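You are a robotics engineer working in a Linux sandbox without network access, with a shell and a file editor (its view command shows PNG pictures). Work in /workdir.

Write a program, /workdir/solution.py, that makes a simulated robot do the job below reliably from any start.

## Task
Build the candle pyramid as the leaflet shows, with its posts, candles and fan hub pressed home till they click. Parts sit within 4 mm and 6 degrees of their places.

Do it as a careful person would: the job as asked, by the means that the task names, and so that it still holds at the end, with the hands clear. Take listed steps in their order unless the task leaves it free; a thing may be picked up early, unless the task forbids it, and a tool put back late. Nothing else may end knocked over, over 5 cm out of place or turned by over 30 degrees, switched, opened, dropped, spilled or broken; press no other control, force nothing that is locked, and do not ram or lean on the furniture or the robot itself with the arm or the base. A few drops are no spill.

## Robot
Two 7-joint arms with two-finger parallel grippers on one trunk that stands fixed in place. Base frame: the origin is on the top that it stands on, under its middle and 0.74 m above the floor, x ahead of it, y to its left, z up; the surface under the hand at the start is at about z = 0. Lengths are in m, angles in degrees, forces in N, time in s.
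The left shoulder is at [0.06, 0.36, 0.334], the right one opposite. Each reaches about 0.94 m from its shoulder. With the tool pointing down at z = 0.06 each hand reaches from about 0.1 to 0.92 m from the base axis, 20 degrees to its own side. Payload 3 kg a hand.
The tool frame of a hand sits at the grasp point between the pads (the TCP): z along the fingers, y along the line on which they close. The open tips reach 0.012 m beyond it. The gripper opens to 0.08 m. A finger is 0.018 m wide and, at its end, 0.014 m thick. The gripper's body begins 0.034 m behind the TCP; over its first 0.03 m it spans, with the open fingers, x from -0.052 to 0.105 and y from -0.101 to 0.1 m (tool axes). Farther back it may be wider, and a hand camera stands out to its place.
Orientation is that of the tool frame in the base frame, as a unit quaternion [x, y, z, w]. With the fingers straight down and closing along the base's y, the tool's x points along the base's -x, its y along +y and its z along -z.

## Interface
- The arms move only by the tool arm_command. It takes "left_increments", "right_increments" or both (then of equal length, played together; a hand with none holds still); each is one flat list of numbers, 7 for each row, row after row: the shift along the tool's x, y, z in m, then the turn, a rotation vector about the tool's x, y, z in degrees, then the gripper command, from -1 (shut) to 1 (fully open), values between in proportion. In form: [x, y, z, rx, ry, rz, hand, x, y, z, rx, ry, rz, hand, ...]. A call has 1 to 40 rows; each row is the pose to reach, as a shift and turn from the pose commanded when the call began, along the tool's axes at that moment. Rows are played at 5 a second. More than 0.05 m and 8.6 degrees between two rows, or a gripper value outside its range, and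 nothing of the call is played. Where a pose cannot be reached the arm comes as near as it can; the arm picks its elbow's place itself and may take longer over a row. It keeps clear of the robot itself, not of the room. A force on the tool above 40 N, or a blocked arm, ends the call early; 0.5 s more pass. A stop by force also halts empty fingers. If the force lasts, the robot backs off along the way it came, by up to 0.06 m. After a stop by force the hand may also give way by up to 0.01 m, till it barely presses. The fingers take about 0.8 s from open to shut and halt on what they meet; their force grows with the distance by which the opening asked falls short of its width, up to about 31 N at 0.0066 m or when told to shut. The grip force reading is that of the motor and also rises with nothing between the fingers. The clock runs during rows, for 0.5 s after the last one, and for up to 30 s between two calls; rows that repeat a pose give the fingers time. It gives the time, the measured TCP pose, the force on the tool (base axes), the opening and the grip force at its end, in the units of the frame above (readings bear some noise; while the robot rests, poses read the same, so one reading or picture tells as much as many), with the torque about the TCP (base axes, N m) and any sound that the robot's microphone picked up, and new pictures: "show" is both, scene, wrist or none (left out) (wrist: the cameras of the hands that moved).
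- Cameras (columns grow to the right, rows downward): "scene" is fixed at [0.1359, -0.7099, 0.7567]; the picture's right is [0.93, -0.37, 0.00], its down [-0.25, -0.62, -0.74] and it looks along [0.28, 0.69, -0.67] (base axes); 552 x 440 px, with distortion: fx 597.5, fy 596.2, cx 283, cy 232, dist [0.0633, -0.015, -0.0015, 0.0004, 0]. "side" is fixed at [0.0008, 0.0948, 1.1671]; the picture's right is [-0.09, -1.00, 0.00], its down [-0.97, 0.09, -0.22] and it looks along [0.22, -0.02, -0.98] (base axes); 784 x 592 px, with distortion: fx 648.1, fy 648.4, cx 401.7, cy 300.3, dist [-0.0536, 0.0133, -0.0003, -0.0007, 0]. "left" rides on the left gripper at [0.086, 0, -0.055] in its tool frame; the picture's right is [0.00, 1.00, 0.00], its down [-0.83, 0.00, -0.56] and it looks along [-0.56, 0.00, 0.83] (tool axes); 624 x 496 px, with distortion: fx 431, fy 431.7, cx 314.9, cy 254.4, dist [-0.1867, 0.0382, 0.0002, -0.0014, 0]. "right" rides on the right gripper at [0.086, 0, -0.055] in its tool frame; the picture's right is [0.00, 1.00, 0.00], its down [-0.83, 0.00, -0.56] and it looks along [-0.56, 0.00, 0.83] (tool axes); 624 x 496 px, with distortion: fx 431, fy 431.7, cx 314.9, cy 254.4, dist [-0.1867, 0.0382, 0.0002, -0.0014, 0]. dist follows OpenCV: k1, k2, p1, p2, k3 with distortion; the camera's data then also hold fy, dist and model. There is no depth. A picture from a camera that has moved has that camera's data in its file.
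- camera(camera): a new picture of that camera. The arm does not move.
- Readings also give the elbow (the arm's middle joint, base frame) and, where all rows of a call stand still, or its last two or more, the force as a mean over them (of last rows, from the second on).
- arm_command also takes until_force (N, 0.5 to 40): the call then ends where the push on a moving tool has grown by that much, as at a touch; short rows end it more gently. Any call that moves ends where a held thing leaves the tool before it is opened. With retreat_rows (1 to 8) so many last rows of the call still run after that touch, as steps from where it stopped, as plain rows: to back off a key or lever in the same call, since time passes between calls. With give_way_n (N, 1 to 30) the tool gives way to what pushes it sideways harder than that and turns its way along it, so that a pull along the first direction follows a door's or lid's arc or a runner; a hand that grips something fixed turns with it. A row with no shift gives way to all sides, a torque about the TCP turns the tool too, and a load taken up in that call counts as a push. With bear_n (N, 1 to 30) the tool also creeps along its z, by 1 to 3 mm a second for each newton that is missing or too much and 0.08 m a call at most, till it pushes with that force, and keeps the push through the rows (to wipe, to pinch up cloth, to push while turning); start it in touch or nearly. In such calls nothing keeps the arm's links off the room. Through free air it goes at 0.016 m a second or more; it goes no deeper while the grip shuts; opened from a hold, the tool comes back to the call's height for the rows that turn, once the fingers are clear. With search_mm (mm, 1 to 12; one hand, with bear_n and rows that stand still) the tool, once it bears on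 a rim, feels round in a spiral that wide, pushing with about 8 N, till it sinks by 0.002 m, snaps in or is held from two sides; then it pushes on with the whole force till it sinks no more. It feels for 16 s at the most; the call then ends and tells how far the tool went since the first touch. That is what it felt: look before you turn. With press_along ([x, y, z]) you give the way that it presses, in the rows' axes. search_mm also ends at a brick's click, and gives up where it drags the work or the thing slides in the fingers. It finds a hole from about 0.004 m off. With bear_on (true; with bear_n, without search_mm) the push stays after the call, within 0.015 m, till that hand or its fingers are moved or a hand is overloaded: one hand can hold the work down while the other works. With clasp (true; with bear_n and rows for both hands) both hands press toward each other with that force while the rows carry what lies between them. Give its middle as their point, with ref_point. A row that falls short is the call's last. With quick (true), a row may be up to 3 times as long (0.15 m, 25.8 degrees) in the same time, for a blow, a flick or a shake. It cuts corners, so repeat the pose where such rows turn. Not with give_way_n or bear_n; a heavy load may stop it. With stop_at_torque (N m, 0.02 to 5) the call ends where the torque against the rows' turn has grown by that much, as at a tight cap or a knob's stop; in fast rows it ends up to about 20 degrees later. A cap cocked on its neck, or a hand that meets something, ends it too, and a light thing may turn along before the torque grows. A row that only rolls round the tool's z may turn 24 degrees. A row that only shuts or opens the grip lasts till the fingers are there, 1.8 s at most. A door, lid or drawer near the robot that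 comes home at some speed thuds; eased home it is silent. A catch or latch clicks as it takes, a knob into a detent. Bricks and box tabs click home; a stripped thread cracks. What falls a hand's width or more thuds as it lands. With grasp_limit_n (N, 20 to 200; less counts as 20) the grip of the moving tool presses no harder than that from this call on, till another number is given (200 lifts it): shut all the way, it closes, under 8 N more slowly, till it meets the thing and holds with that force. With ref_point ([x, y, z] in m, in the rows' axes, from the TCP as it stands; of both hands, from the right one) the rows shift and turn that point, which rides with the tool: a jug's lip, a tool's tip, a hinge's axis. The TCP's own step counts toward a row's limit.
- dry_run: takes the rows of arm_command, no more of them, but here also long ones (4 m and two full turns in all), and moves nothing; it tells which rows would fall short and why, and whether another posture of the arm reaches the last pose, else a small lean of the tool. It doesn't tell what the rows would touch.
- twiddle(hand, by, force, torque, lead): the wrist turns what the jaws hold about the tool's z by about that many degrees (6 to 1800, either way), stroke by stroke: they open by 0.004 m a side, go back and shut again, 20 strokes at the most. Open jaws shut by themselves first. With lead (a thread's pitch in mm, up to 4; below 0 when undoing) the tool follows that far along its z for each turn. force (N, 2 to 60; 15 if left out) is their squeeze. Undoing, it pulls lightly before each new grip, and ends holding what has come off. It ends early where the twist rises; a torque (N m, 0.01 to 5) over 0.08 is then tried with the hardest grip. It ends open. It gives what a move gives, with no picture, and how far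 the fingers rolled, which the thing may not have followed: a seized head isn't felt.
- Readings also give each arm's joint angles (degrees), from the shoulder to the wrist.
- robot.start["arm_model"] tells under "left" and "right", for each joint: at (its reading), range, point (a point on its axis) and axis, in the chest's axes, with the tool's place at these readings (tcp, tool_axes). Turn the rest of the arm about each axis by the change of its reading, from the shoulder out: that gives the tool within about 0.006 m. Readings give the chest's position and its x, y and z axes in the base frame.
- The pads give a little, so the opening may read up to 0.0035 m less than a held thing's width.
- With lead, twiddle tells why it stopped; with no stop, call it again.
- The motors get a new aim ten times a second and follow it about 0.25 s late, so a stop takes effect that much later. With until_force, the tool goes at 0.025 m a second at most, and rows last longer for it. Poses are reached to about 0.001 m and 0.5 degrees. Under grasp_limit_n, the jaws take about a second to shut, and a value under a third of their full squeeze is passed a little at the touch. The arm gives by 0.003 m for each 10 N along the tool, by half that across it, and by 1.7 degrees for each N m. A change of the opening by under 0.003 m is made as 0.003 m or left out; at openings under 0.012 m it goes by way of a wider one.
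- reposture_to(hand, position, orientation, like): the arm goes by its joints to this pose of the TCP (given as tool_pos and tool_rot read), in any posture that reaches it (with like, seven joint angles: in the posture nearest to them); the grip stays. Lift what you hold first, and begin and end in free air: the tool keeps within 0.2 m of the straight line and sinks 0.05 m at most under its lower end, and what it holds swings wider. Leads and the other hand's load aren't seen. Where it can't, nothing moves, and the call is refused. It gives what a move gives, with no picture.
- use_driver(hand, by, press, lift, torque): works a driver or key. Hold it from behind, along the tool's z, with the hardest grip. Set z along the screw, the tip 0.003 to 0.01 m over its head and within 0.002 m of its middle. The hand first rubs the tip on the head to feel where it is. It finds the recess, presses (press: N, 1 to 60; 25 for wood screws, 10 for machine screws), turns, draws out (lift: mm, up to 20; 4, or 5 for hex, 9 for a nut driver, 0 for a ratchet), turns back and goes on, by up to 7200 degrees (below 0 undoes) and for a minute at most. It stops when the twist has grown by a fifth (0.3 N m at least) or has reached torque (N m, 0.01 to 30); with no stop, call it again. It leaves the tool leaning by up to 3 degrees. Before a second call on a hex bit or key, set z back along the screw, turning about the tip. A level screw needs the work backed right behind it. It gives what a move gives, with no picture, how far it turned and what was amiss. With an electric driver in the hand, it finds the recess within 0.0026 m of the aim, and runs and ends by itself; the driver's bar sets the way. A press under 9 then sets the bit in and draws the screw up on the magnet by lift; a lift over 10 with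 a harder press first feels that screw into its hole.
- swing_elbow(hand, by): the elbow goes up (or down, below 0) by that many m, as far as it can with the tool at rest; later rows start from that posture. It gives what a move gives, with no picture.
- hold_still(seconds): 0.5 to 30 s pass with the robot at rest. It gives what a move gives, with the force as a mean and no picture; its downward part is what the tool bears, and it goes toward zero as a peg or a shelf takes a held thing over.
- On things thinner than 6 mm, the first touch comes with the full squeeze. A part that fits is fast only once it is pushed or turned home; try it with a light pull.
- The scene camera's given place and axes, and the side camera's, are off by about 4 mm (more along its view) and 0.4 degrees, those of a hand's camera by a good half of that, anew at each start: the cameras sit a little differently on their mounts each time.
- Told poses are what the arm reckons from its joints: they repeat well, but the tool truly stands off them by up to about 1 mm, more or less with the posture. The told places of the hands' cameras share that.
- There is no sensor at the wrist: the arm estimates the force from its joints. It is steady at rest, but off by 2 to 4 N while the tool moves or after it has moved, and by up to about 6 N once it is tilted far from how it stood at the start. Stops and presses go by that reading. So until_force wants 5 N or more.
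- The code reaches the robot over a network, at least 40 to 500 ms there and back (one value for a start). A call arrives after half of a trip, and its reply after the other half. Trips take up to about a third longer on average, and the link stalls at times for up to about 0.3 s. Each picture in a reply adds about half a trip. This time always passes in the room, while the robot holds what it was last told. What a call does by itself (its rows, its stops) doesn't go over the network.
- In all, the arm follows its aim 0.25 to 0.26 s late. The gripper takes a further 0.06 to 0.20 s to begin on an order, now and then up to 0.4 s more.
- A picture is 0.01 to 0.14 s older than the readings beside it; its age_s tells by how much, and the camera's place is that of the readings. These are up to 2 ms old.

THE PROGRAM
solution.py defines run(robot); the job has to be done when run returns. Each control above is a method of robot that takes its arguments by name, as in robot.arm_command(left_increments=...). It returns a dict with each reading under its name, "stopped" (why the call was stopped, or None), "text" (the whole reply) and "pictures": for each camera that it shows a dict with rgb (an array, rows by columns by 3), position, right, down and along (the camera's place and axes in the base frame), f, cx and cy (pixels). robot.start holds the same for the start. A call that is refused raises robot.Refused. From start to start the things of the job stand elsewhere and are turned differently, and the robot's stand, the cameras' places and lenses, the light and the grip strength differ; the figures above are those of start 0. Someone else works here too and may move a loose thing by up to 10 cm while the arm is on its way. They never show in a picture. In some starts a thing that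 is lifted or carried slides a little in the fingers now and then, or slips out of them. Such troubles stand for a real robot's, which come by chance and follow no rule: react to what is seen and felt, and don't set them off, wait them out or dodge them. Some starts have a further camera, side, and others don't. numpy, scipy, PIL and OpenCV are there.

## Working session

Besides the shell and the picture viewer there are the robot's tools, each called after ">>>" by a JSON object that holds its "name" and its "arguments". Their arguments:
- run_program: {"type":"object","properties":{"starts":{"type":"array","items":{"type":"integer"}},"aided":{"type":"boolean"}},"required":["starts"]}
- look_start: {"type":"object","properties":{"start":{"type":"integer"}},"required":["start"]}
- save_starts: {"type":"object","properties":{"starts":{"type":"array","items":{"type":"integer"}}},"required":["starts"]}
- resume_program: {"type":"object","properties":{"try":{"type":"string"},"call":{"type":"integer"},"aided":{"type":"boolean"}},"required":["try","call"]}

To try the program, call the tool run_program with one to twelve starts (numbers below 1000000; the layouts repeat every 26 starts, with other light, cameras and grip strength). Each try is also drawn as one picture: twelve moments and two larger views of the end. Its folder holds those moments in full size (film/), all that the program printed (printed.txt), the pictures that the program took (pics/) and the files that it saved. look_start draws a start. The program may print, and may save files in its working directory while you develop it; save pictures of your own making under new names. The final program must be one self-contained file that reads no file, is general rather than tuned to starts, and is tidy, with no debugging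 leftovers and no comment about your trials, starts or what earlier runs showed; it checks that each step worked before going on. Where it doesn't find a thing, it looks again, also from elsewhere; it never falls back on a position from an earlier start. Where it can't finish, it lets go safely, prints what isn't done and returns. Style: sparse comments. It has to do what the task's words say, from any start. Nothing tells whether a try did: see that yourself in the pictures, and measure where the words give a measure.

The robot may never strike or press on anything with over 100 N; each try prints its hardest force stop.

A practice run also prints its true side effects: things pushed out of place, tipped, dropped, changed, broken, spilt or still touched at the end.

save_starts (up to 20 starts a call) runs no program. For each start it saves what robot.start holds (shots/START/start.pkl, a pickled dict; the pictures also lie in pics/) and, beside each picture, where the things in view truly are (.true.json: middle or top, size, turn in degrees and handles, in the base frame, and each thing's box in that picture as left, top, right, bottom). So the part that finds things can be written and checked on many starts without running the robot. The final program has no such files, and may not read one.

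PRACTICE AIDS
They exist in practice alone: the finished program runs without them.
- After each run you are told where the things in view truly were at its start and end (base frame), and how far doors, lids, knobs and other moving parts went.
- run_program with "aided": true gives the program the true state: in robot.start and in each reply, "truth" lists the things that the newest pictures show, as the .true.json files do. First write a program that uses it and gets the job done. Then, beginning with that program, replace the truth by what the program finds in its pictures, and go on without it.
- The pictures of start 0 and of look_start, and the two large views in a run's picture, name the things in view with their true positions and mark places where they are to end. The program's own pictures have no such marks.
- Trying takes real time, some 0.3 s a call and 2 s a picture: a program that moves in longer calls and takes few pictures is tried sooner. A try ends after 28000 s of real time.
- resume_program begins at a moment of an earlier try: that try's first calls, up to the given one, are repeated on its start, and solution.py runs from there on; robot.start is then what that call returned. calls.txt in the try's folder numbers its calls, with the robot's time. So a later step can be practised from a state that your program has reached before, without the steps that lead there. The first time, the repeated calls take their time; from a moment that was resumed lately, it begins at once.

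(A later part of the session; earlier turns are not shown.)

```bash
cd /workdir && cat src/i_plan.py
```

```text
# ---------------------------------------------------------------- choosing grasps and places

@dataclass
class Part:
    """How a kind of part is taken and where it goes; lengths in millimetres."""
    pad: tuple  # the point that the pads close on
    slack: float  # how far short of that point they may stay
    width: float
    azimuths: range
    seat: str
    slots: list
    period: int  # the turn after which it fits its place again
    depth: float  # how far it goes in
    clicks: bool = False


# in the leaflet's order
PARTS = {
    "turntable": Part((0, 0, 183), 8, 5.8, range(0, 360, 30), "base", [shift(z=4 * MM)], 30, 18),
    "post": Part((0, 0, 131), 8, 15, range(0, 360, 30), "base", [shift(*hole * MM, 10 * MM) for hole in POST_HOLES],
                 30, 12, True),
    "bridge": Part((0, 0, 19.5), 5, 33, range(15, 360, 30), "base", [shift(z=147 * MM)], 120, 57),
    "candle": Part((0, 0, 58), 8, 14, range(0, 360, 30), "base", [shift(*hole * MM, 10 * MM) for hole in CANDLE_HOLES],
                   15, 12, True),
    "hub": Part((0, 0, 28.5), 8, 14, range(0, 360, 30), "turntable", [shift(z=185.5 * MM)], 30, 15, True),
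    "vane": Part((7.2, 0, 14), 4, 12, range(0, 360, 180), "hub", HUB_SLOTS, 360, 11.5),
}
PITCHES = (0, 15, -15, 30, -30, 45, -45, 60, -60, 75, -75, 90, -90)
APPROACH, LIFT = 0.06, 0.05
DETOUR = 3.0  # the cost of setting a part down and taking it anew


@dataclass
class Place:
    seat: Thing
    slot: np.ndarray
    depth: float = 0.0

    @property
    def pose(self):
        return self.seat.pose @ self.slot if self.seat else self.slot

    def final_for(self, thing):
        return self.seat is not None and self.seat.kind == PARTS[thing.kind].seat


@dataclass
class Grasp:
    """The tool's pose in a thing's frame as the fingers come round it, and once they have squared it."""
    cost: float
    offered: np.ndarray
    shut: np.ndarray
    width: float
    opening: float


@dataclass
class Choice:
    cost: float = np.inf
    joints: np.ndarray = None
    arm: Arm = None
    grasp: Grasp = None
    place: Place = None
    places: list = ()


def free_places(room, kind, seat, slots):
    part, taken = PARTS[kind], [thing.pose for thing in room.all(kind) if thing.seat is seat]
    return [Place(seat, slot @ turn("z", yaw), part.depth * MM) for slot in slots
            if all(apart(seat.pose @ slot, pose)[0] > 0.012 for pose in taken) for yaw in range(0, 360, part.period)]


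def final_places(room, kind):
    return free_places(room, kind, room.the(PARTS[kind].seat), PARTS[kind].slots)


def spare_places(room, thing):
    """Places where a part can wait to be taken in a better way: its holes in the rack, or free spots on the table."""
    store, slots = STORES.get(thing.kind, (None, []))
    if store == "rack" and room.the(store):
        return free_places(room, thing.kind, room.the(store), slots)
    return table_places(room, thing, resting("vane", 10.8, -18) if thing.kind == "vane" else RESTS[thing.kind][0][0])


def table_places(room, thing, lie):
    others = np.vstack([room.fence] + [other.skin for other in room.things if other is not thing])
    clearance = np.minimum(cKDTree(others[:, :2]).query(room.bare[:, :2])[0], 0.12)
    shoulder = next((arm for arm in room.arms if arm.load), nearest_arms(room, thing.middle)[0]).chain.points[1]
    merit = 10 * (clearance + np.minimum(norm(room.bare - room.the("base").middle), 0.3))
    merit -= 3 * np.abs(norm((room.bare - shoulder)[:, :2]) - 0.42) + 0.3 * norm(room.bare - thing.middle)
    spots = []
    for spot in room.bare[np.argsort(-merit)]:
        if len(spots) < 3 and all(norm(spot - other) > 0.1 for other in spots):
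            spots.append(spot)
    lie = shift(*-apply(lie, thing.shape.middle)[:2], MM - apply(lie, thing.shape.corners)[:, 2].min()) @ lie
    return [Place(None, shift(*spot) @ turn("z", yaw) @ lie) for spot in spots for yaw in range(0, 360, 30)]


def hover_height(place):
    """How far over its place a part is clear of the pyramid, wherever that may have been pushed."""
    return max(place.depth + 0.06, 0.235 - place.pose[2, 3]) if place.seat else 0.06


def skews(thing):
    """Turns that the closing fingers take out of a vane, so that the hand needn't follow them: cost, turn, width."""
    if thing.kind != "vane" or thing.seat:
        return [(0, np.eye(4), 0)]
    aslant = np.clip(np.degrees(np.arctan(thing.pose[2, 1] / thing.pose[2, 2])), -32, 32)
    block = shift(4 * MM, 0, (8 + 2 * np.sign(thing.pose[2, 2])) * MM)
    return [(2 * abs(share - 0.65) + abs(yaw) / 12, block @ turn("XZ", (-share * aslant, yaw)) @ inv(block),
             0.2 * abs(share * aslant) + 0.4 * abs(yaw))
            for share in ((0.65, 1, 0.3, 0) if abs(aslant) > 8 else (0.65,)) for yaw in (0, 14, -14, 28, -28)]


def grasps(thing):
    """All ways to take a thing, the surest first."""
    part, found, skewed = PARTS[thing.kind], [], skews(thing)
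    downhill = bearing(thing.pose[2]) if tilt_of(thing.pose) > 8 and part.period <= 30 else 0
    side = TWINS["vane"][0] if upside_down(thing) else np.eye(4)
    for azimuth, pitch, shallow in itertools.product(part.azimuths, PITCHES, range(4)):
        aligned = side @ shift(*np.array(part.pad) * MM) @ turn("ZY", (azimuth + downhill, 180 + pitch))
        shut = aligned @ shift(z=-(3 + shallow / 3 * part.slack) * MM)
        cost = 0.8 * (pitch != 0) + abs(pitch) / 30 + 0.8 * shallow + 0.3 * (thing.kind == "vane" and azimuth == 0)
        fits = box_gaps(apply(inv(shut), thing.shape.skin), (part.width + 4) * MM).min() > 0
        if fits and (thing.pose @ shut)[2, 2] < -0.3:
            found += [Grasp(cost + extra + (margin < 12), skew @ shut, shut, part.width * MM,
                            (part.width + margin + wider) * MM) for margin in (12, 6) for extra, skew, wider in skewed]
    return sorted(found, key=lambda grasp: grasp.cost)


def handicap(kind, hold):
    """How ill a hold suits fitting: by the very fingertips, or so that the camera sees the part end on."""
    pad = np.array(PARTS[kind].pad) * MM
    x, _, z = apply(hold, pad) / MM
    end_on = max(unit(apply(inv(hold), MOUNT[:3, 3]) - pad)[2], 0) ** 10
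    slender = kind in ("post", "candle") or kind == "vane" and hold[1, 1] > 0
    return 2 * (np.hypot(x, max(z - 3, 0)) / PARTS[kind].slack) ** 3 + 4 * end_on * slender


def upside_down(thing):
    return thing.kind == "vane" and thing.pose[2, 2] < 0


class Planner:
    """Weighs the ways in which one arm can take a thing and put it somewhere."""

    def __init__(self, arm, thing):
        self.arm, self.thing, self.width, self.known = arm, thing, PARTS[thing.kind].width * MM, {}
        self.round_thing = Obstacles(arm, [thing], PARKED)
        threaded = arm.room.all("turntable") if thing.kind == "bridge" else []
        self.round_place = Obstacles(arm, [thing, *threaded], PARKED)

    def effort(self, obstacles, poses, opening, slack=0.0):
        """How awkward and how tight a way through the poses is, and the posture to begin it in."""
        fingers = body = np.inf
        for pose in poses[::-1]:
            fingers, body = np.minimum((fingers, body), obstacles.hand_gaps(pose, opening))
            if fingers < 0.3 * MM - slack or body < 3 * MM - slack:
                return np.inf, None
        postures = self.arm.chain.postures(np.array([*poses[:2], poses[-1]]), 8)
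        costs = self.arm.chain.strain(postures).max(0)
        usable = np.argsort(costs)[:8]
        links = obstacles.link_gaps(np.nan_to_num(postures[:, usable]).reshape(-1, 7)).reshape(3, -1).min(0)
        costs = costs[usable] + np.where(links < 0.004, np.inf, 2 * np.maximum(0, 1 - links / 0.03) ** 2)
        tight = 2 * max(0, 1 - body / 0.015) ** 2 + max(0, 1 - fingers / 0.003) ** 2
        repeats = sum(np.less(apart(poses[-1], tried), (0.02, 10)).all() for tried in self.thing.tried)
        return costs.min() + tight + 0.7 * repeats, postures[0, usable[costs.argmin()]]

    def to_take(self, grasp):
        tool = self.thing.pose @ grasp.offered
        poses = [tool @ shift(z=-APPROACH), shift(z=LIFT) @ tool, tool @ shift(z=-APPROACH / 2), tool]
        return self.effort(self.round_thing, poses, grasp.opening)

    def to_put(self, hold, places, slack=0.0):
        best, tool_in_thing, awkward = Choice(), inv(hold), handicap(self.thing.kind, hold)
        for place in places:
            tool, height = place.pose @ tool_in_thing, hover_height(place)
            key = (tool.round(4) + 0.0).tobytes()
                poses = [shift(z=height * share) @ tool for share in (1, 0.6, 0.35, 0.15)] + [tool @ shift(z=-0.025), tool]
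                self.known[key] = self.effort(self.round_place, poses, self.width - MM, slack)
            cost, joints = self.known[key]
            if cost + awkward * bool(place.seat) < best.cost:
                best = Choice(cost + awkward * bool(place.seat), joints, self.arm, None, place)
        return best


def plan_moves(room, thing, goals, limit):
    """For each list of places, the arm and the grasp that get a thing there most easily, at a cost under the limit."""
    planners, best = [Planner(arm, thing) for arm in nearest_arms(room, thing.middle)], [Choice(limit)] * len(goals)
    for grasp, planner in itertools.product(grasps(thing), planners):
        if all(grasp.cost + 0.3 > choice.cost or not places for choice, places in zip(best, goals)):
            break
        taking, joints = planner.to_take(grasp)
        for k, places in enumerate(goals):
            if grasp.cost + taking + 0.1 < best[k].cost:
                putting = planner.to_put(inv(grasp.shut), places)
                choice = Choice(grasp.cost + taking + putting.cost, joints, planner.arm, grasp, putting.place, places)
                best[k] = choice if choice.cost < best[k].cost else best[k]
    return best


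def plan_move(room, thing, places, limit=30.0):
    return plan_moves(room, thing, [places], limit)[0]


def plan_fetch(room, thing, places):
    """The way to take a part to its places or, where that is much easier, to a place where it can be taken anew."""
    direct, before = plan_move(room, thing, places), thing.pose
    first = plan_move(room, thing, spare_places(room, thing), direct.cost - DETOUR)
    if not first.arm or not direct.arm:
        return first if first.arm else direct
    thing.pose = first.place.pose
    second = plan_move(room, thing, places, direct.cost - DETOUR - first.cost)
    thing.pose = before
    return first if second.arm else direct


def next_pair(room, kind):
    """The part to fit next and its places, chosen so that the other parts and holes pair up well too."""
    things, part = [thing for thing in room.all(kind) if not thing.done], PARTS[kind]
    holes = [places for slot in part.slots if (places := free_places(room, kind, room.the(part.seat), [slot]))]
    holes += [[Place(thing.seat, slot, part.depth * MM)] for thing in things for slot in part.slots
              if thing.seat and thing.seat.kind == part.seat and apart(thing.seat.pose @ slot, thing.pose)[0] < 0.012]
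    costs = np.array([[choice.cost + len(thing.tried) for choice in plan_moves(room, thing, holes, 6)]
                      for thing in things])
    row, column = min(zip(*linear_sum_assignment(costs ** 2)), key=costs.__getitem__)
    return things[row], holes[column]


def hemmed_in(room):
    """A loose part that would be hard to take once the pyramid stands, or None."""
    base, fence = room.the("base"), room.fence
    seats = {"base": base.pose, "turntable": base.pose, "hub": base.pose @ shift(z=HUB_HEIGHT)}
    pyramid = np.vstack([apply(seats[part.seat] @ turn("z", yaw) @ slot, SHAPES[kind].skin[::4])
                         for kind, part in PARTS.items() for slot in part.slots for yaw in (0, 30 * (kind == "vane"))])
    for thing in room.all("hub", "vane"):
        if not (thing.seat or thing.lost or len(thing.tried) > 1) and norm(thing.middle - base.middle) < 0.3:
            room.fence = np.r_[fence, pyramid]
            later = plan_move(room, thing, spare_places(room, thing), 4)
            room.fence = fence
            if not later.arm:
                return thing
    return None


def nearest_arms(room, point):
    return sorted(room.arms, key=lambda arm: norm(arm.chain.points[1] - point))
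```

```bash
cd /workdir && cat src/j_see.py src/k_work.py
```

```text
# ---------------------------------------------------------------- keeping track of things

def refit(room, thing, shots, spread, starts=None, reaches=(24, 8), least=0.3, alone=False):
    """Fits a thing, with all that is plugged into it, from each of the starts; keeps the best pose if it is good."""
    shape, blockers = room.compound(thing), room.blockers(thing)
    if alone:
        shape, blockers = thing.shape, [(other.shape, other.pose) for other in room.things if other is not thing]
    fits = [fit(shape, start, shots, spread, shift(*start[:3, 3]) if thing.seat else None, reaches, blockers)
            for start in ([thing.pose] if starts is None else starts)]
    best = max(fits, key=lambda found: found.quality + 30 * min(apply(found.pose, shape.corners)[:, 2].min() + 2 * MM, 0))
    if best.quality > least:
        room.move(thing, best.pose)
    return best.quality > least


def views_of(room, point, distance, thing, count=2):
    shots = []
    for arm in sorted(nearest_arms(room, point), key=lambda arm: bool(arm.load)):
        if len(shots) < count:
            arm.other.park()
        while len(shots) < count and (shot := arm.look_at(point, distance, unlike=shots, thing=thing)):
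            shots.append(shot)
    return shots


def inspect(room, thing):
    """Takes a close look at a loose thing; tells whether it is where it was thought to be."""
    shots = views_of(room, thing.middle, 0.12 + 1.7 * room.compound(thing).radius, thing)
    starts = [thing.pose @ twin for twin in (np.eye(4), *TWINS.get(thing.kind, ()))]
    return refit(room, thing, shots, leeway(4, 3, 5, 4), starts, least=0.38)


def still_there(room, thing, shot):
    if thing.seat is None:
        return refit(room, thing, [shot], leeway(2, 0.7, 0.5, 1.5), least=0.38)
    if not refit(room, thing.seat, [shot], leeway(2.5, 0.7, 0.15, 1), least=0.25):
        return False
    refit(room, thing, [shot], leeway(0.3, 0.2, 0.7, 1), reaches=(8,), least=0.2)
    return True


def find_again(room, thing):
    """Looks for a lost thing where it was, then round that spot, then over the whole table."""
    if thing.middle[2] > 0 and inspect(room, thing):
        return note_found(thing)
    spot, shots = thing.middle * (1, 1, 0), []
    table = [np.array([x, y * side, 0]) for targets in SURVEYS for side in (1, -1) for x, y in targets]
    for target in [spot, *sorted(table, key=lambda point: norm(point - spot))]:
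        shots = shots[-4:] + views_of(room, target, 0.42, thing)
        known, room.things = room.things, [other for other in room.things if not other.rides_on(thing)]
        found = list(sightings(room, thing.kind, shots, Chart(shots, room.blockers(None), 4 * MM))) if shots else []
        room.things = known
        for pose, thing.seat in found[:2]:
            room.move(thing, pose)
            if inspect(room, thing):
                return note_found(thing)
    raise Setback(f"the {thing.kind} is nowhere to be seen")


def note_found(thing):
    thing.lost, thing.done = False, thing.done and seated(thing)
    if not seated(thing, 0.008):
        thing.seat = None


def seated(thing, tolerance=0.003):
    """Whether a part stands upright in one of its seat's holes."""
    if not thing.seat:
        return False
    slots = PARTS[thing.kind].slots if thing.seat.kind == PARTS[thing.kind].seat else STORES[thing.kind][1]
    local = inv(thing.seat.pose) @ thing.pose
    return tilt_of(local) < 6 and min(apart(local, slot)[0] for slot in slots) < tolerance


def check_hold(arm, shot):
    """Measures how the load sits in the fingers; tells whether that is much as it was at the last look."""
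    thing, before, width = arm.load, arm.hold, arm.reading("gripper_width")
    if width < 1.5 * MM:
        arm.load = None
        raise thing.missed("slipped out of the fingers")
    pads, blockers = shot.tool @ shift(z=3 * MM), arm.room.blockers(thing)
    spread = np.r_[0.8 * MM, 0.5 * MM, 2 * MM, np.radians([1.5, 4, 1])]

    def fit_from(pose, looser=1):
        return fit(thing.shape, pose, [shot], spread * (looser, 1, 1, 1, 1, 1), pads, (24, 8), blockers)

    best = fit_from(shot.tool @ arm.anchor)
    slid = [fit_from(pads @ shift(z=slide) @ turn("y", pitch) @ inv(pads) @ shot.tool @ before, 2.5)
            for slide in (-0.005, 0, 0.005, 0.01) for pitch in (-22, -11, 0, 11, 22)]
    slid = fit_from(max(slid, key=lambda found: found.evidence).pose, 2.5)
    if slid.quality > 1.12 * best.quality and slid.evidence > best.evidence + 7:
        best, arm.anchor = slid, inv(shot.tool) @ slid.pose
    arm.hold_seen = best.quality > 0.28
    if arm.hold_seen:
        arm.hold, thing.pose = inv(shot.tool) @ best.pose, best.pose
    return arm.hold_seen and np.less(apart(inv(before), inv(arm.hold)), (0.004, 5)).all()


def levelled(pose, height):
    return shift(z=height - pose[2, 3]) @ righted(pose)


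def check_seat(room, seat, shots):
    """Measures where a seat stands; for the hub, which spins freely, also how it is turned."""
    stand = next(thing for thing in room.things if thing.seat is None and seat.rides_on(thing))
    if seat.kind == "hub":
        spun = [levelled(seat.pose, HUB_HEIGHT) @ turn("z", yaw) for yaw in range(0, 360, 12)]
        found = any(refit(room, seat, shots, leeway(1.5, 0.7, 0.3, 4), starts, least=0.27) for starts in (spun[:1], spun))
        refit(room, seat, shots, leeway(1.5, 0.7, 0.3, 3), [levelled(seat.pose, HUB_HEIGHT)], (8,), 0.35, alone=True)
    else:
        found = refit(room, stand, shots, leeway(2.5, 0.7, 0.1, 1.5), [levelled(stand.pose, 0)])
    if not found:
        raise stand.missed()


def check_fitted(room, thing, shots):
    """Makes sure that a part is seen standing in its place."""
    check_seat(room, thing.seat, shots)
    nominal = thing.pose
    if not refit(room, thing, shots, leeway(0.5, 1, 1, 2), least=0.25) or not seated(thing):
        raise thing.missed("is not in its place")
    if thing.kind == "turntable":  # it leans in its bearing until the bridge sets it upright
        thing.pose = nominal


def review(room):
    """Looks at the finished fan, whose vanes only rest in their holes."""
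    hub = room.the("hub")
    shots = views_of(room, hub.middle, 0.3, hub)
    for vane in room.all("vane"):
        check_fitted(room, vane, shots)


# ---------------------------------------------------------------- taking and fitting parts

def seize(arm, thing, grasp):
    """Closes the fingers on a part from just in front of it."""
    tool, approach = thing.pose @ grasp.offered, arm.aim
    arm.glide(tool @ shift(z=-0.035), tool, speed=0.025, until_force=10)
    if apart(arm.measured, tool)[0] > 0.003:
        arm.glide(approach)
        raise thing.missed("was not reached, as the hand met something")
    arm.grip(grasp.width - MM)
    if abs(arm.grip(0) - grasp.width) > 0.004:
        arm.grip(grasp.opening)
        arm.glide(approach)
        raise thing.missed("was missed by the fingers")
    arm.load, arm.hold, arm.anchor = thing, inv(grasp.shut), inv(grasp.shut)


def reach_for(thing, choice):
    arm, grasp = choice.arm, choice.grasp
    thing.tried.append(thing.pose @ grasp.offered)
    arm.other.park()
    arm.grip(grasp.opening)
    arm.travel(thing.pose @ grasp.offered @ shift(z=-APPROACH), choice.joints)
    if not still_there(arm.room, thing, arm.snap()):
        raise (thing.seat or thing).missed()
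    seize(arm, thing, grasp)


def take(thing, choice):
    arm = choice.arm
    reach_for(thing, choice)
    arm.errand, arm.failures, top = choice, 0, arm.aim[2, 3] + LIFT
    if thing.seat:
        draw_out(arm, thing)
    arm.rise_to(top)
    check_hold(arm, arm.snap())


def draw_out(arm, thing):
    """Eases a part out of its hole, squared up and rocking a little, so that it doesn't wedge."""
    upright, rise = righted(thing.pose), PARTS[thing.kind].depth + 3
    rocked = [shift(z=height * MM) @ upright @ turn("y", 0.8 * (-1) ** k) @ inv(arm.hold)
              for k, height in enumerate(np.arange(0, rise, 1.5))]
    thing.seat = None
    arm.glide(*rocked, speed=0.006)


def over(arm, place, height):
    """The tool pose that has the load so high over its place."""
    return shift(z=height) @ place.pose @ inv(arm.hold)


def offset_from(arm, place):
    return (arm.measured @ arm.hold - place.pose)[:3, 3]


def sight(arm, place):
    shot = arm.snap()
    if not check_hold(arm, shot) and (place.seat or arm.hold_seen):
        raise Setback(f"the {arm.load.kind} slid in the fingers")
    if place.seat:
        check_seat(arm.room, place.seat, [shot])


def likeliest_hole(touches):
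    """How far a hole is off where it is seen, judged by the spots at which a part came to rest on its bevelled rim."""
    spots = np.array(list(itertools.product(np.arange(-4.5, 4.6, 0.25), repeat=2)))
    odds = (1 + dot(spots, spots) / 4) ** -2
    if touches:
        touches = np.array(touches) / MM
        gaps = norm(spots[:, None] - touches[:, :2])
        rim = touches[:, 2] - np.minimum(gaps, 2)
        odds *= ((1 - np.exp(-gaps ** 4)) / (0.7 + (rim - rim.mean(1, keepdims=True)) ** 2)).prod(1)
    return spots[odds.argmax()] * MM


def insert(arm, place):
    """Lowers the load into its hole, feeling for that where it isn't quite as seen."""
    kind, touches = arm.load.kind, []
    home = 0.006 if PARTS[kind].clicks else 0.0025
    for attempt in range(11):
        if not arm.glide(over(arm, place, place.depth + 0.007), speed=0.025, until_force=12):
            raise Setback(f"the {kind} met something on its way down")
        sight(arm, place)
        arm.clicked, aside = False, shift(*likeliest_hole(touches))
        way = [aside @ over(arm, place, height) for height in np.linspace(place.depth + 0.005, -0.001, 4)]
        arm.glide(*way, speed=0.01, until_force=9 if attempt else 7)
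        offset = offset_from(arm, place)
        if home < offset[2] < 0.008:
            arm.glide(way[-1], speed=0.006, until_force=12)
        if offset_from(arm, place)[2] < home + 0.002:
            return
        touches += [offset] * int(offset[2] < place.depth + 0.004)
        arm.rise_to(way[0][2, 3], speed=0.03)
    raise Setback(f"the {kind} did not go in")


def press_home(arm):
    for force in (18, 26, 34):
        if not arm.clicked and arm.glide(shift(z=-0.005 - 0.0005 * force) @ arm.aim, speed=0.008, until_force=force):
            arm.rise_to(arm.measured[2, 3])
    return arm.clicked


def let_go(arm):
    thing, width = arm.load, float(arm.reading("gripper_width"))
    thing.pose, arm.load = arm.measured @ arm.hold, None
    arm.grip(width + (0.004 if thing.kind == "vane" else 0.008))
    clear = arm.aim @ shift(z=-0.025)
    arm.glide(clear, shift(z=0.045) @ clear, speed=0.05)


def put(arm, choice):
    thing, place, room = arm.load, choice.place, arm.room
    thing.tried.append(over(arm, place, 0))
    arm.failures += 1
    arm.other.park()
    arm.travel(over(arm, place, hover_height(place)), choice.joints)
    top = arm.aim[2, 3]
    try:
        sight(arm, place)
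        arm.glide(over(arm, place, hover_height(place)))
        if place.seat:
            insert(arm, place)
        else:
            arm.glide(over(arm, place, -0.002), speed=0.02, until_force=8)
    except Setback:
        arm.rise_to(top)
        raise
    thing.done = place.final_for(thing) and (not PARTS[thing.kind].clicks or press_home(arm))
    let_go(arm)
    if place.seat:
        thing.pose, thing.seat = place.pose, place.seat
        check_fitted(room, thing, [arm.snap()])


def deliver(arm):
    """Takes the load where it was meant to go; failing that, to another of its places or to a spare one."""
    thing, errand, planner = arm.load, arm.errand, Planner(arm, arm.load)
    others = final_places(arm.room, thing.kind) if errand.place.final_for(thing) else []
    goals = [errand.places, others, spare_places(arm.room, thing)][min(arm.failures, 2):]
    choice = min((planner.to_put(arm.hold, places, 2.5 * MM) for places in goals),
                 key=lambda option: max(option.cost, errand.cost + 1.5))
    if choice.arm and arm.hold_seen and arm.failures < 4:
        put(arm, choice)
    else:
        lay_down(arm)


def lay_down(arm):
    """Lowers the load onto a free spot of the table just as it is held."""
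    thing, pose = arm.load, arm.aim @ arm.hold
    places = table_places(arm.room, thing, pose)
    if arm.failures > 5 and arm.failures % 2 == 0:
        places = [Place(None, shift(z=-apply(pose, thing.shape.corners)[:, 2].min()) @ pose)]
    for height in (0, 0.005, 0.015, 0.03):
        choice = Planner(arm, thing).to_put(arm.hold, [Place(None, shift(z=height) @ place.slot) for place in places])
        if choice.arm:
            put(arm, choice)
            raise thing.missed("was laid down, since it could not be fitted as it was held")
    arm.failures += 1
    raise Setback(f"there is no room to lay the {thing.kind} down")


def fetch(room, thing, places):
    if thing.seat is None and not inspect(room, thing):
        raise thing.missed()
    choice = plan_fetch(room, thing, places)
    if not choice.arm:
        thing.tried.append(np.eye(4))
        raise Setback(f"no grasp takes the {thing.kind} to its place")
    take(thing, choice)


# ---------------------------------------------------------------- the job

PATIENCE = 24  # steps in a row without a part fitted, after which the job is given up


def still_to_do(room):
    counts = {kind: WANTED[kind] - sum(thing.done and not thing.lost for thing in room.all(kind)) for kind in PARTS}
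    return [kind for kind, count in counts.items() for _ in range(count)]


def advance(room, kind):
    lost = [thing for thing in room.things if thing.lost and (thing.kind == kind or thing.kind not in PARTS)]
    laden = [arm for arm in room.arms if arm.load]
    if lost:
        find_again(room, lost[0])
    elif laden:
        deliver(laden[0])
    elif kind == "turntable" and (thing := hemmed_in(room)):
        fetch(room, thing, [])
    else:
        fetch(room, *next_pair(room, kind))
    if not still_to_do(room):
        review(room)


def build(room):
    steps, fewest = 0, np.inf
    while (todo := still_to_do(room)) and steps < PATIENCE:
        steps, fewest = (steps + 1) * (len(todo) >= fewest), min(fewest, len(todo))
        attempt(advance, room, todo[0])


def attempt(step, *arguments):
    try:
        step(*arguments)
    except Setback as setback:
        print(f"Setback: {setback}.")
        return False
    return True


def run(robot):
    room = Room(robot)
    if attempt(survey, room):
        build(room)
    for arm in room.arms * 4:
        attempt(lay_down if arm.load else Arm.park, arm)
    todo = still_to_do(room)
    print(f"Not fitted: {', '.join(todo)}." if todo else "The pyramid is built.")
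```

```bash
cd /workdir && cat src/d_search.py src/h_survey.py dev/hooks.py
```

```text
# ---------------------------------------------------------------- searching the table

def resting(kind, pitch=0.0, roll=0.0, yaw=0.0):
    pose = turn("y", pitch) @ turn("x", roll) @ turn("z", yaw)
    return shift(z=-apply(pose, SHAPES[kind].corners)[:, 2].min()) @ pose


# the ways in which each thing can lie on the table, with the turn after which it looks the same again
RESTS = {
    "leaflet": [(turn("z", yaw), 90) for yaw in (45, 135, 225, 315)],
    "base": [(np.eye(4), 120)], "rack": [(np.eye(4), 180)], "holder": [(np.eye(4), 180)],
    "turntable": [(np.eye(4), 120)] + [(resting("turntable", pitch, 0, yaw), 360)
                                       for pitch in (27.8, 103.4) for yaw in (0, 30, 60, 90)],
    "bridge": [(np.eye(4), 120), (resting("bridge", 180), 120)],
    "hub": [(np.eye(4), 60), (resting("hub", 90), 360), (resting("hub", 129.7), 360)],
    "post": [(resting("post", 90), 360)], "candle": [(resting("candle", 90), 360), (np.eye(4), 1)],
    "vane": [(resting("vane", 10.8, -30), 360)],
}
# turns after which a thing looks nearly the same
TWINS = {"vane": [shift(z=0.016) @ turn("x", 180)], "post": [shift(z=0.149) @ turn("x", 180)],
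         "candle": [shift(z=0.073) @ turn("x", 180)], "bridge": [shift(z=0.022) @ turn("y", 180)],
         "base": [turn("z", 120), turn("z", 240)], "rack": [shift(y=0.05) @ turn("z", 180)], "holder": [turn("z", 180)]}


class Chart:
    """The paints that several pictures agree on, in level layers over the table, with known things left out."""

    def __init__(self, shots, blockers, cell):
        self.shots, self.cell, self.layers = shots, cell, {}
        self.masks = [shot.open_view(blockers) for shot in shots]
        spots = np.array([shot.eye - shot.pose[:3, 2] * shot.eye[2] / min(shot.pose[2, 2], -0.4) for shot in shots])
        low, high = np.maximum(spots[:, :2].min(0) - 0.36, (-0.1, -1.2)), spots[:, :2].max(0) + 0.36
        self.grid = np.stack(np.meshgrid(*map(np.arange, low, high, (cell, cell)), [0.0], indexing="ij"), -1)[:, :, 0]

    def layer(self, height):
        index = round(height / self.cell / 2.5)
        if index not in self.layers:
            total, count = 0.03, 0.1
            for shot, mask in zip(self.shots, self.masks):
                pixels = shot.project(self.grid + UP * index * self.cell * 2.5)
                seen = sample(mask, pixels)[..., None]
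                total, count = total + seen * sample(shot.paints, pixels), count + seen
            self.layers[index] = np.pad(np.moveaxis(total / count, -1, 0), ((0, 0), (60, 60), (60, 60)), constant_values=0.3)
        return self.layers[index]

    def probes(self, shape, pose):
        """Points that should show a paint of the shape and points round it that should not, with their weights."""
        rng, rows = np.random.default_rng(0), np.vstack(shape.skin_rows)
        rows = rows[rows[:, 3] < PAINTS.index("table")]
        rows = rows[np.unique(np.floor(rows / shape.grain), axis=0, return_index=True)[1]]
        rows[:, :3] = apply(pose, rows[:, :3])
        share = np.bincount(rows[:, 3].astype(int))[rows[:, 3].astype(int)] ** -0.6
        inside = rng.choice(rows, 90, p=share / share.sum())
        outside = rng.choice(rows, 4000) + np.c_[3 * self.cell * unit(rng.normal(size=(4000, 2))), np.zeros((4000, 2))]
        outside = outside[cKDTree(rows[:, :2]).query(outside[:, :2])[0] > 1.7 * self.cell][:60]
        return np.r_[level(inside, 1 / len(inside)), level(outside, -1 / len(outside))]

    def guesses(self, kind, rests, least):
        """Poses at which the colours suggest such a thing, the likeliest first."""
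        shape, (rows, columns), found = SHAPES[kind], self.grid.shape[:2], []
        for rest, period in rests:
            rest = shift(*-apply(rest, shape.middle)[:2] * (kind != "bridge")) @ rest
            probes = self.probes(shape, rest)
            maps = [self.layer(z)[int(paint)] for _, _, z, paint, _ in probes]
            best, best_yaw = np.full((2, rows, columns), -1, np.float32)
            for yaw in np.arange(0, period, np.clip(np.degrees(1.6 * self.cell / norm(probes[:, :2]).max()), 3, 10)):
                score = np.zeros((rows, columns), np.float32)
                steps = (apply(turn("z", yaw), probes[:, :3])[:, :2] / self.cell).round().astype(int) + 60
                for values, (i, j), weight in zip(maps, steps, probes[:, 4]):
                    cv2.scaleAdd(values[i:i + rows, j:j + columns], weight, score, score)
                best_yaw[score > best], best = yaw, np.maximum(score, best)
            for i, j in np.argwhere((best == ndimage.maximum_filter(best, 9)) & (best > least)):
                found.append((best[i, j], shift(*self.grid[i, j]) @ turn("z", best_yaw[i, j]) @ rest))
        return sorted(found, key=lambda guess: -guess[0])


# ---------------------------------------------------------------- finding the parts

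WANTED = {"base": 1, "leaflet": 1, "rack": 1, "holder": 1, "turntable": 1, "bridge": 1, "hub": 1,
          "post": 3, "candle": 3, "vane": 6}
KIT_SPREAD = 0.66
SURVEYS = [[(0.58, 0.45), (0.3, 0.42), (0.27, 0.08), (0.62, 0.12)],
           [(0.45, 0.25), (0.45, 0.62), (0.2, 0.78), (0.6, 0.85), (0.78, 0.3), (0.45, 0.0)]]


def showing(shots, point, count=4):
    """The shots that have the best view of a point."""
    def merit(shot):
        pixel = shot.project(point)
        return -norm(pixel - shot.size * (0.5, 0.42)) - 1000 * shaded(shot.balls, shot.eye, point[None])[0]
    return sorted((shot for shot in shots if shot.frames(shot.project(point), -40)), key=merit)[-count:]


def stored_poses(room, kind):
    """The poses in which the rack or the holder keeps things of a kind, each with that seat."""
    store, slots = STORES[kind] if kind in ("post", "candle", "vane") else (None, [])
    return [(seat.pose @ slot @ turn("y", 2 * (kind == "vane")), seat) for seat in room.all(store) for slot in slots]


def plausible(room, kind, pose):
    """Whether a thing in this pose would be near enough to the base to belong to the kit, and clear of the others."""
    points, base = apply(pose, SHAPES[kind].skin[::7]), room.the("base")
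    if base and norm(points.mean(0) - base.middle) > KIT_SPREAD:
        return False
    others = cKDTree(np.vstack([thing.skin for thing in room.things]))
    return np.isfinite(others.query(points, distance_upper_bound=0.004)[0]).mean() < 0.3


def candle_share(rack, shots):
    """How much red shows where the rack holds its candles; its outline alone is the same both ways round."""
    candles = apply(rack, [slot[:3, 3] + UP * z for slot in STORES["candle"][1] for z in (0.025, 0.04, 0.055)])
    return np.mean([paint_at(shot, shot.project(candles), PAINTS.index("red")) for shot in shots])


def sightings(room, kind, shots, chart):
    """Poses and seats of things of a kind that the pictures show and the room doesn't know, the surest first."""
    shape, blockers, found = SHAPES[kind], room.blockers(None), []
    spread = {"leaflet": leeway(20, 2, 0.3, 5), "vane": leeway(5, 5, 6, 5), "turntable": leeway(4, 2, 2, 8)}.get(
        kind, leeway(4, 0.5, 0.2, 4))
    for pose, seat in stored_poses(room, kind):
        views = showing(shots, apply(pose, shape.middle))
        result = fit(shape, pose, views, leeway(1.2, 0.4, 0.5, 0.7), reaches=(6,), blockers=blockers)
        if result.quality > (0.12 if kind == "post" else 0.36):
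            found.append((result.quality + 0.25, pose, seat))
    guesses = chart.guesses(kind, RESTS[kind], 0.25) if len(found) < WANTED[kind] else []
    for score, pose in guesses[:(9 if kind == "leaflet" else 2) + 2 * WANTED[kind]]:
        views = shots if kind == "leaflet" else showing(shots, apply(pose, shape.middle))
        result = fit(shape, pose, views, spread, reaches=(60, 20, 8) if kind == "leaflet" else (14, 6), blockers=blockers)
        if result.quality > {"leaflet": 0.28, "candle": 0.45}.get(kind, 0.36):
            for option in [result.pose] + [result.pose @ shift(0, 0.05) @ turn("z", 180)] * (kind == "rack"):
                score = candle_share(option, views) if kind == "rack" else score
                found.append((result.quality + 0.3 * score, option, None))
    found.sort(key=lambda entry: -entry[0])
    return ((pose, seat) for _, pose, seat in found if plausible(room, kind, pose))


def search_all(room, shots):
    for kinds in (["base"], ["leaflet"], ["turntable", "bridge", "hub"], ["rack", "holder"], ["candle", "post", "vane"]):
        kinds = [kind for kind in kinds if len(room.all(kind)) < WANTED[kind]]
        if kinds and shots:
            chart = Chart(shots, room.blockers(None), (10 if kinds == ["leaflet"] else 4) * MM)
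            for kind in kinds:
                count = WANTED[kind] - len(room.all(kind))
                for pose, seat in itertools.islice(sightings(room, kind, shots, chart), count):
                    room.things.append(Thing(kind, pose, seat))


def missing(room):
    return [kind for kind, count in WANTED.items() if len(room.all(kind)) < count]


def calibrate_on_base(arm, base, distance, count):
    for _ in range(count):
        shot = arm.look_at(base[:3, 3], distance, slants=(15, 30), unlike=arm.base_views[-3:], rolled=True,
                           thing=arm.room.the("base"))
        arm.base_views += [shot] if shot else []
    return calibrate(arm.lens, base, arm.base_views, arm.room.blockers(arm.room.the("base")))


def fence_off(room, shots):
    """Walls off all that is neither bare table nor close to the kit or to the arms' feet."""
    grid = np.stack(np.meshgrid(np.arange(-0.2, 1.15, 0.007), np.arange(-1.3, 1.3, 0.007), [0.0]), -1)[:, :, 0]
    bare = np.zeros(grid.shape[:2], bool)
    for shot in shots:
        table = shot.paints[..., [PAINTS.index("table"), PAINTS.index("shade")]].sum(-1) * shot.open_view([])
        bare |= ndimage.uniform_filter(sample(table, shot.project(grid)), 3) > 0.6
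    footprints = cKDTree(np.vstack([thing.skin[::5, :2] for thing in room.things]))
    free = bare | np.isfinite(footprints.query(grid[..., :2], distance_upper_bound=0.12)[0])
    for arm in room.arms:
        free |= norm(grid[..., :2] - arm.chain.points[1, :2]) < 0.25
    unknown = ndimage.binary_opening(~free, np.ones((9, 9)))
    rim = grid[unknown & ~ndimage.binary_erosion(unknown, border_value=1)]
    lid = grid[::6, ::6][unknown[::6, ::6]] + UP * TALLEST
    room.fence = np.vstack([lid] + [rim[k % 3::3] + UP * z for k, z in enumerate(np.linspace(0, TALLEST, 19))])
    room.floor, room.bare = 0.0, grid[::6, ::6][ndimage.binary_erosion(bare, iterations=2)[::6, ::6]]


def survey(room):
    """Looks over the table with both hand cameras, calibrates them on the base and finds all things."""
    shots, base = [], None
    for arm in room.arms:
        arm.rise_to(max(0.42, arm.aim[2, 3]), speed=0.24)
    for targets in SURVEYS:
        for arm in room.arms:
            arm.other.park()
            views = [shot for x, y in targets if (shot := arm.look_at((x, y * arm.side, 0), 0.5, slants=(0, 12, 24)))]
            if views and arm.lens.table is None:
                arm.lens.learn_table(views)
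            shots += views
        if base is None:
            base = next((pose for _, pose in Chart(shots, [], 4 * MM).guesses("base", RESTS["base"], 0.4)), None)
            for arm in room.arms[::-1] if base is not None else []:
                arm.other.park()
                arm.base_views = showing([shot for shot in shots if shot.lens is arm.lens], base[:3, 3], 2)
                known = len(arm.base_views)
                calibrate_on_base(arm, base, 0.47, 4 - known)
                shots += arm.base_views[known:]
        if base is not None:
            search_all(room, shots)
        if not missing(room):
            break
    base = room.the("base")
    if not base:
        raise Setback("the base is nowhere to be seen")
    fence_off(room, shots)
    for arm in room.arms:
        arm.other.park()
        base.pose = calibrate_on_base(arm, base.pose, 0.24, 4).pose
    for kind in PARTS:
        room.things += [Thing(kind, shift(z=-1) @ base.pose, lost=True) for _ in range(WANTED[kind] - len(room.all(kind)))]
# ---- development hooks
import pickle, time, sys, traceback
np.set_printoptions(precision=1, suppress=True, linewidth=200)
_LOG = open('log.txt', 'w'); _ROOM = [None]; _N = [0]; _FITS = []
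def tw(p): t = to_twist(p); return np.r_[t[:3] * 1000, np.degrees(t[3:])]
def ps(p): return f"{p[:3,3]*1000} {Rotation.from_matrix(p[:3,:3]).as_euler('ZYX',degrees=True)}"
def log(*a):
    print('%6.1f c%d' % (_ROOM[0].reply['t'] if _ROOM[0] else 0, _CALLS[0]), *a, file=_LOG, flush=True)
_CALLS = [0]; _SEEN = set()
class _Spy:
    def __init__(s, r): s._r = r; s.start = r.start; s.Refused = r.Refused
    def __getattr__(s, n):
        f = getattr(s._r, n)
        def g(**k):
            try: out = f(**k)
            except s.Refused as e:
                _CALLS[0] += 1; log('REFUSED', n, str(e)[:150], np.array(k.get('like', []))); raise
            _CALLS[0] += 1
            if out.get('stopped') or out.get('heard'):
                h = k.get('hand') or ('left' if 'left_increments' in k else 'right')
                log('   !', n, str(out.get('stopped'))[:70], 'heard', out.get('heard'), 'F', out.get(h + '_force'), 'z', out.get(h + '_tool_pos', [0] * 3)[2])
            for w in ('leant', 'hardest'):
                if w in out.get('text', '') and out['text'][out['text'].index(w):][:90] not in _SEEN: _SEEN.add(out['text'][out['text'].index(w):][:90]); log('   TEXT', out['text'][max(0, out['text'].index(w) - 40):][:160].replace('\n', ' '))
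            s.last = out
            return out
        return g
_room_init = Room.__init__
def _ri(self, robot):
    _room_init(self, _Spy(robot)); _ROOM[0] = self
Room.__init__ = _ri
def _pic(shot):
    return dict(hand=shot.hand, rgb=shot.rgb, position=shot.told[:3, 3], right=shot.told[:3, 0], down=shot.told[:3, 1], along=shot.told[:3, 2], f=shot.focal[0], fy=shot.focal[1], cx=shot.centre[0], cy=shot.centre[1], dist=shot.dist, balls=shot.balls, width=shot.width, offset=shot.lens.offset, table=shot.lens.table, truth=shot.truth, joints=shot.joints)
_snap = Arm.snap
def _sn(self):
    shot = _snap(self); shot.n = _N[0]; _N[0] += 1; shot.hand = self.hand; shot.joints = self.joints; shot.width = float(self.reading('gripper_width')); shot.truth = self.room.robot.last.get('truth')
    d = _pic(shot); d['rgb'] = cv2.imencode('.png', shot.rgb, [cv2.IMWRITE_PNG_COMPRESSION, 1])[1]
    pickle.dump(d, open('s%03d.pkl' % shot.n, 'wb'))
    log('snap', shot.n, self.hand[0], 'res', tw(inv(self.aim) @ shot.tool), 'q', np.degrees(self.joints).round().astype(int))
    return shot
Arm.snap = _sn
_fit = fit; _PEND = []
def _name(sh): return next((k for k, v in SHAPES.items() if v is sh), None) or getattr(sh, 'parts', None)
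def fit(shape, pose, shots, spread, frame=None, reaches=(24, 8), blockers=()):
    r = _fit(shape, pose, shots, spread, frame, reaches, blockers)
    _PEND.append((shape, pose, shots, spread, frame, reaches, blockers, r)); del _PEND[:-80]
    return r
_NAMES = {'pyramid base': 'base', 'tree turntable': 'turntable', 'three-armed bridge': 'bridge', 'fan hub': 'hub', 'turned post': 'post', 'candle': 'candle', 'fan vane': 'vane'}
def _record(who, thing, before, extra=''):
    if not _PEND: return
    shape, pose, shots, spread, frame, reaches, blockers, r = next((p for p in _PEND if p[-1].pose is thing.pose), None) or max(_PEND, key=lambda p: p[-1].quality)
    _FITS.append(dict(shape=_name(shape), pose=pose, shots=[s.n for s in shots], spread=spread, frame=frame, reaches=reaches, blockers=[(_name(a), b) for a, b in blockers], out=r.pose, q=r.quality, who=who, kind=thing.kind, before=before, all=[(p[-1].quality, p[-1].pose) for p in _PEND]))
    pickle.dump(_FITS, open('fits.pkl', 'wb'))
    log('  f%d' % (len(_FITS) - 1), who, thing.kind, [s.n for s in shots], 'q%.2f' % r.quality, '' if r.pose is thing.pose else 'REJECTED', 'd', tw(inv(before) @ r.pose), '->', extra or ps(r.pose))
_refit = refit
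def refit(room, thing, *a, **k):
    _PEND.clear(); before = thing.pose; r = _refit(room, thing, *a, **k); _record(sys._getframe(1).f_code.co_name, thing, before); return r
_check_hold = check_hold
def check_hold(arm, shot):
    _PEND.clear(); thing = arm.load; before = thing.pose; r = _check_hold(arm, shot)
    pad = apply(arm.hold, np.array(PARTS[thing.kind].pad) * MM) * 1000; z = -arm.hold[:3, 2]
    _record('hold', thing, before, 'pad %s pitch %.1f roll %.1f w %.1f' % (pad, np.degrees(np.arctan2(z[0], z[2])), np.degrees(np.arcsin(z[1])), shot.width * 1000)); return r
def _trace(name, tell):
    f = globals()[name]
    def g(*a, **k):
        log(name, tell(*a, **k)); return f(*a, **k)
    globals()[name] = g
_trace('take', lambda thing, c: 'TAKE %s %s cost %.1f grasp %s open %.0f to %s' % (thing.kind, c.arm.hand, c.cost, ps(c.grasp.offered), c.grasp.opening * 1000, c.place and c.place.seat and c.place.seat.kind))
_trace('put', lambda arm, c: 'PUT %s cost %.1f %s' % (arm.load.kind, c.cost, ps(c.place.pose)))
_ho = offset_from; _LAST = [None]
def offset_from(arm, place):
    if _LAST[0] != _CALLS[0]: log('     off', tw(inv(place.pose) @ arm.measured @ arm.hold), 'F', arm.reading('force'), 'w %.1f' % (arm.reading('gripper_width') * 1000))
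    _LAST[0] = _CALLS[0]; return _ho(arm, place)
def _si(self, *a):
    Exception.__init__(self, *a); log('SETBACK', *a)
Setback.__init__ = _si
_run = run
def run(robot):
    t = time.process_time()
    try: _run(robot)
    finally: log('END cpu %.0f' % (time.process_time() - t), [t.kind[0] for t in _ROOM[0].things if t.done])
_join = Shape.join
def _jo(self, other, pose):
    self.parts = getattr(self, 'parts', []) + [(next(k for k, v in SHAPES.items() if v is other), pose)]
    return _join(self, other, pose)
Shape.join = _jo
_cal = calibrate
def calibrate(lens, *a):
    r = _cal(lens, *a); log('calibrate q%.2f' % r.quality, np.round(np.array(r.per_shot) * 100), ps(r.pose), 'lens', np.round(tw(lens.offset), 2).tolist()); return r
_survey = survey
def survey(room):
    _survey(room)
    log('survey missing', missing(room), [t.kind for t in room.things if t.lost])
    pickle.dump((room.fence, room.bare), open('fence.pkl', 'wb'))
    pickle.dump([(t.kind, t.pose, t.seat and t.seat.kind) for t in room.things], open('room.pkl', 'wb'))
_adv = advance
def advance(room, kind):
    st = dict(things=[(t.kind, t.pose, room.things.index(t.seat) if t.seat else None, t.done, t.lost, list(t.tried)) for t in room.things],
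              arms=[(a.lens.offset, a.lens.table, a.aim, a.opening, room.things.index(a.load) if a.load else None, a.hold) for a in room.arms], reply={k: v for k, v in room.reply.items() if k != 'pictures'})
    _STATES[_CALLS[0]] = st; pickle.dump(_STATES, open('states.pkl', 'wb'))
    return _adv(room, kind)
_STATES = {}
_trace('find_again', lambda room, t: 'FIND %s %s' % (t.kind, ps(t.pose)))
```

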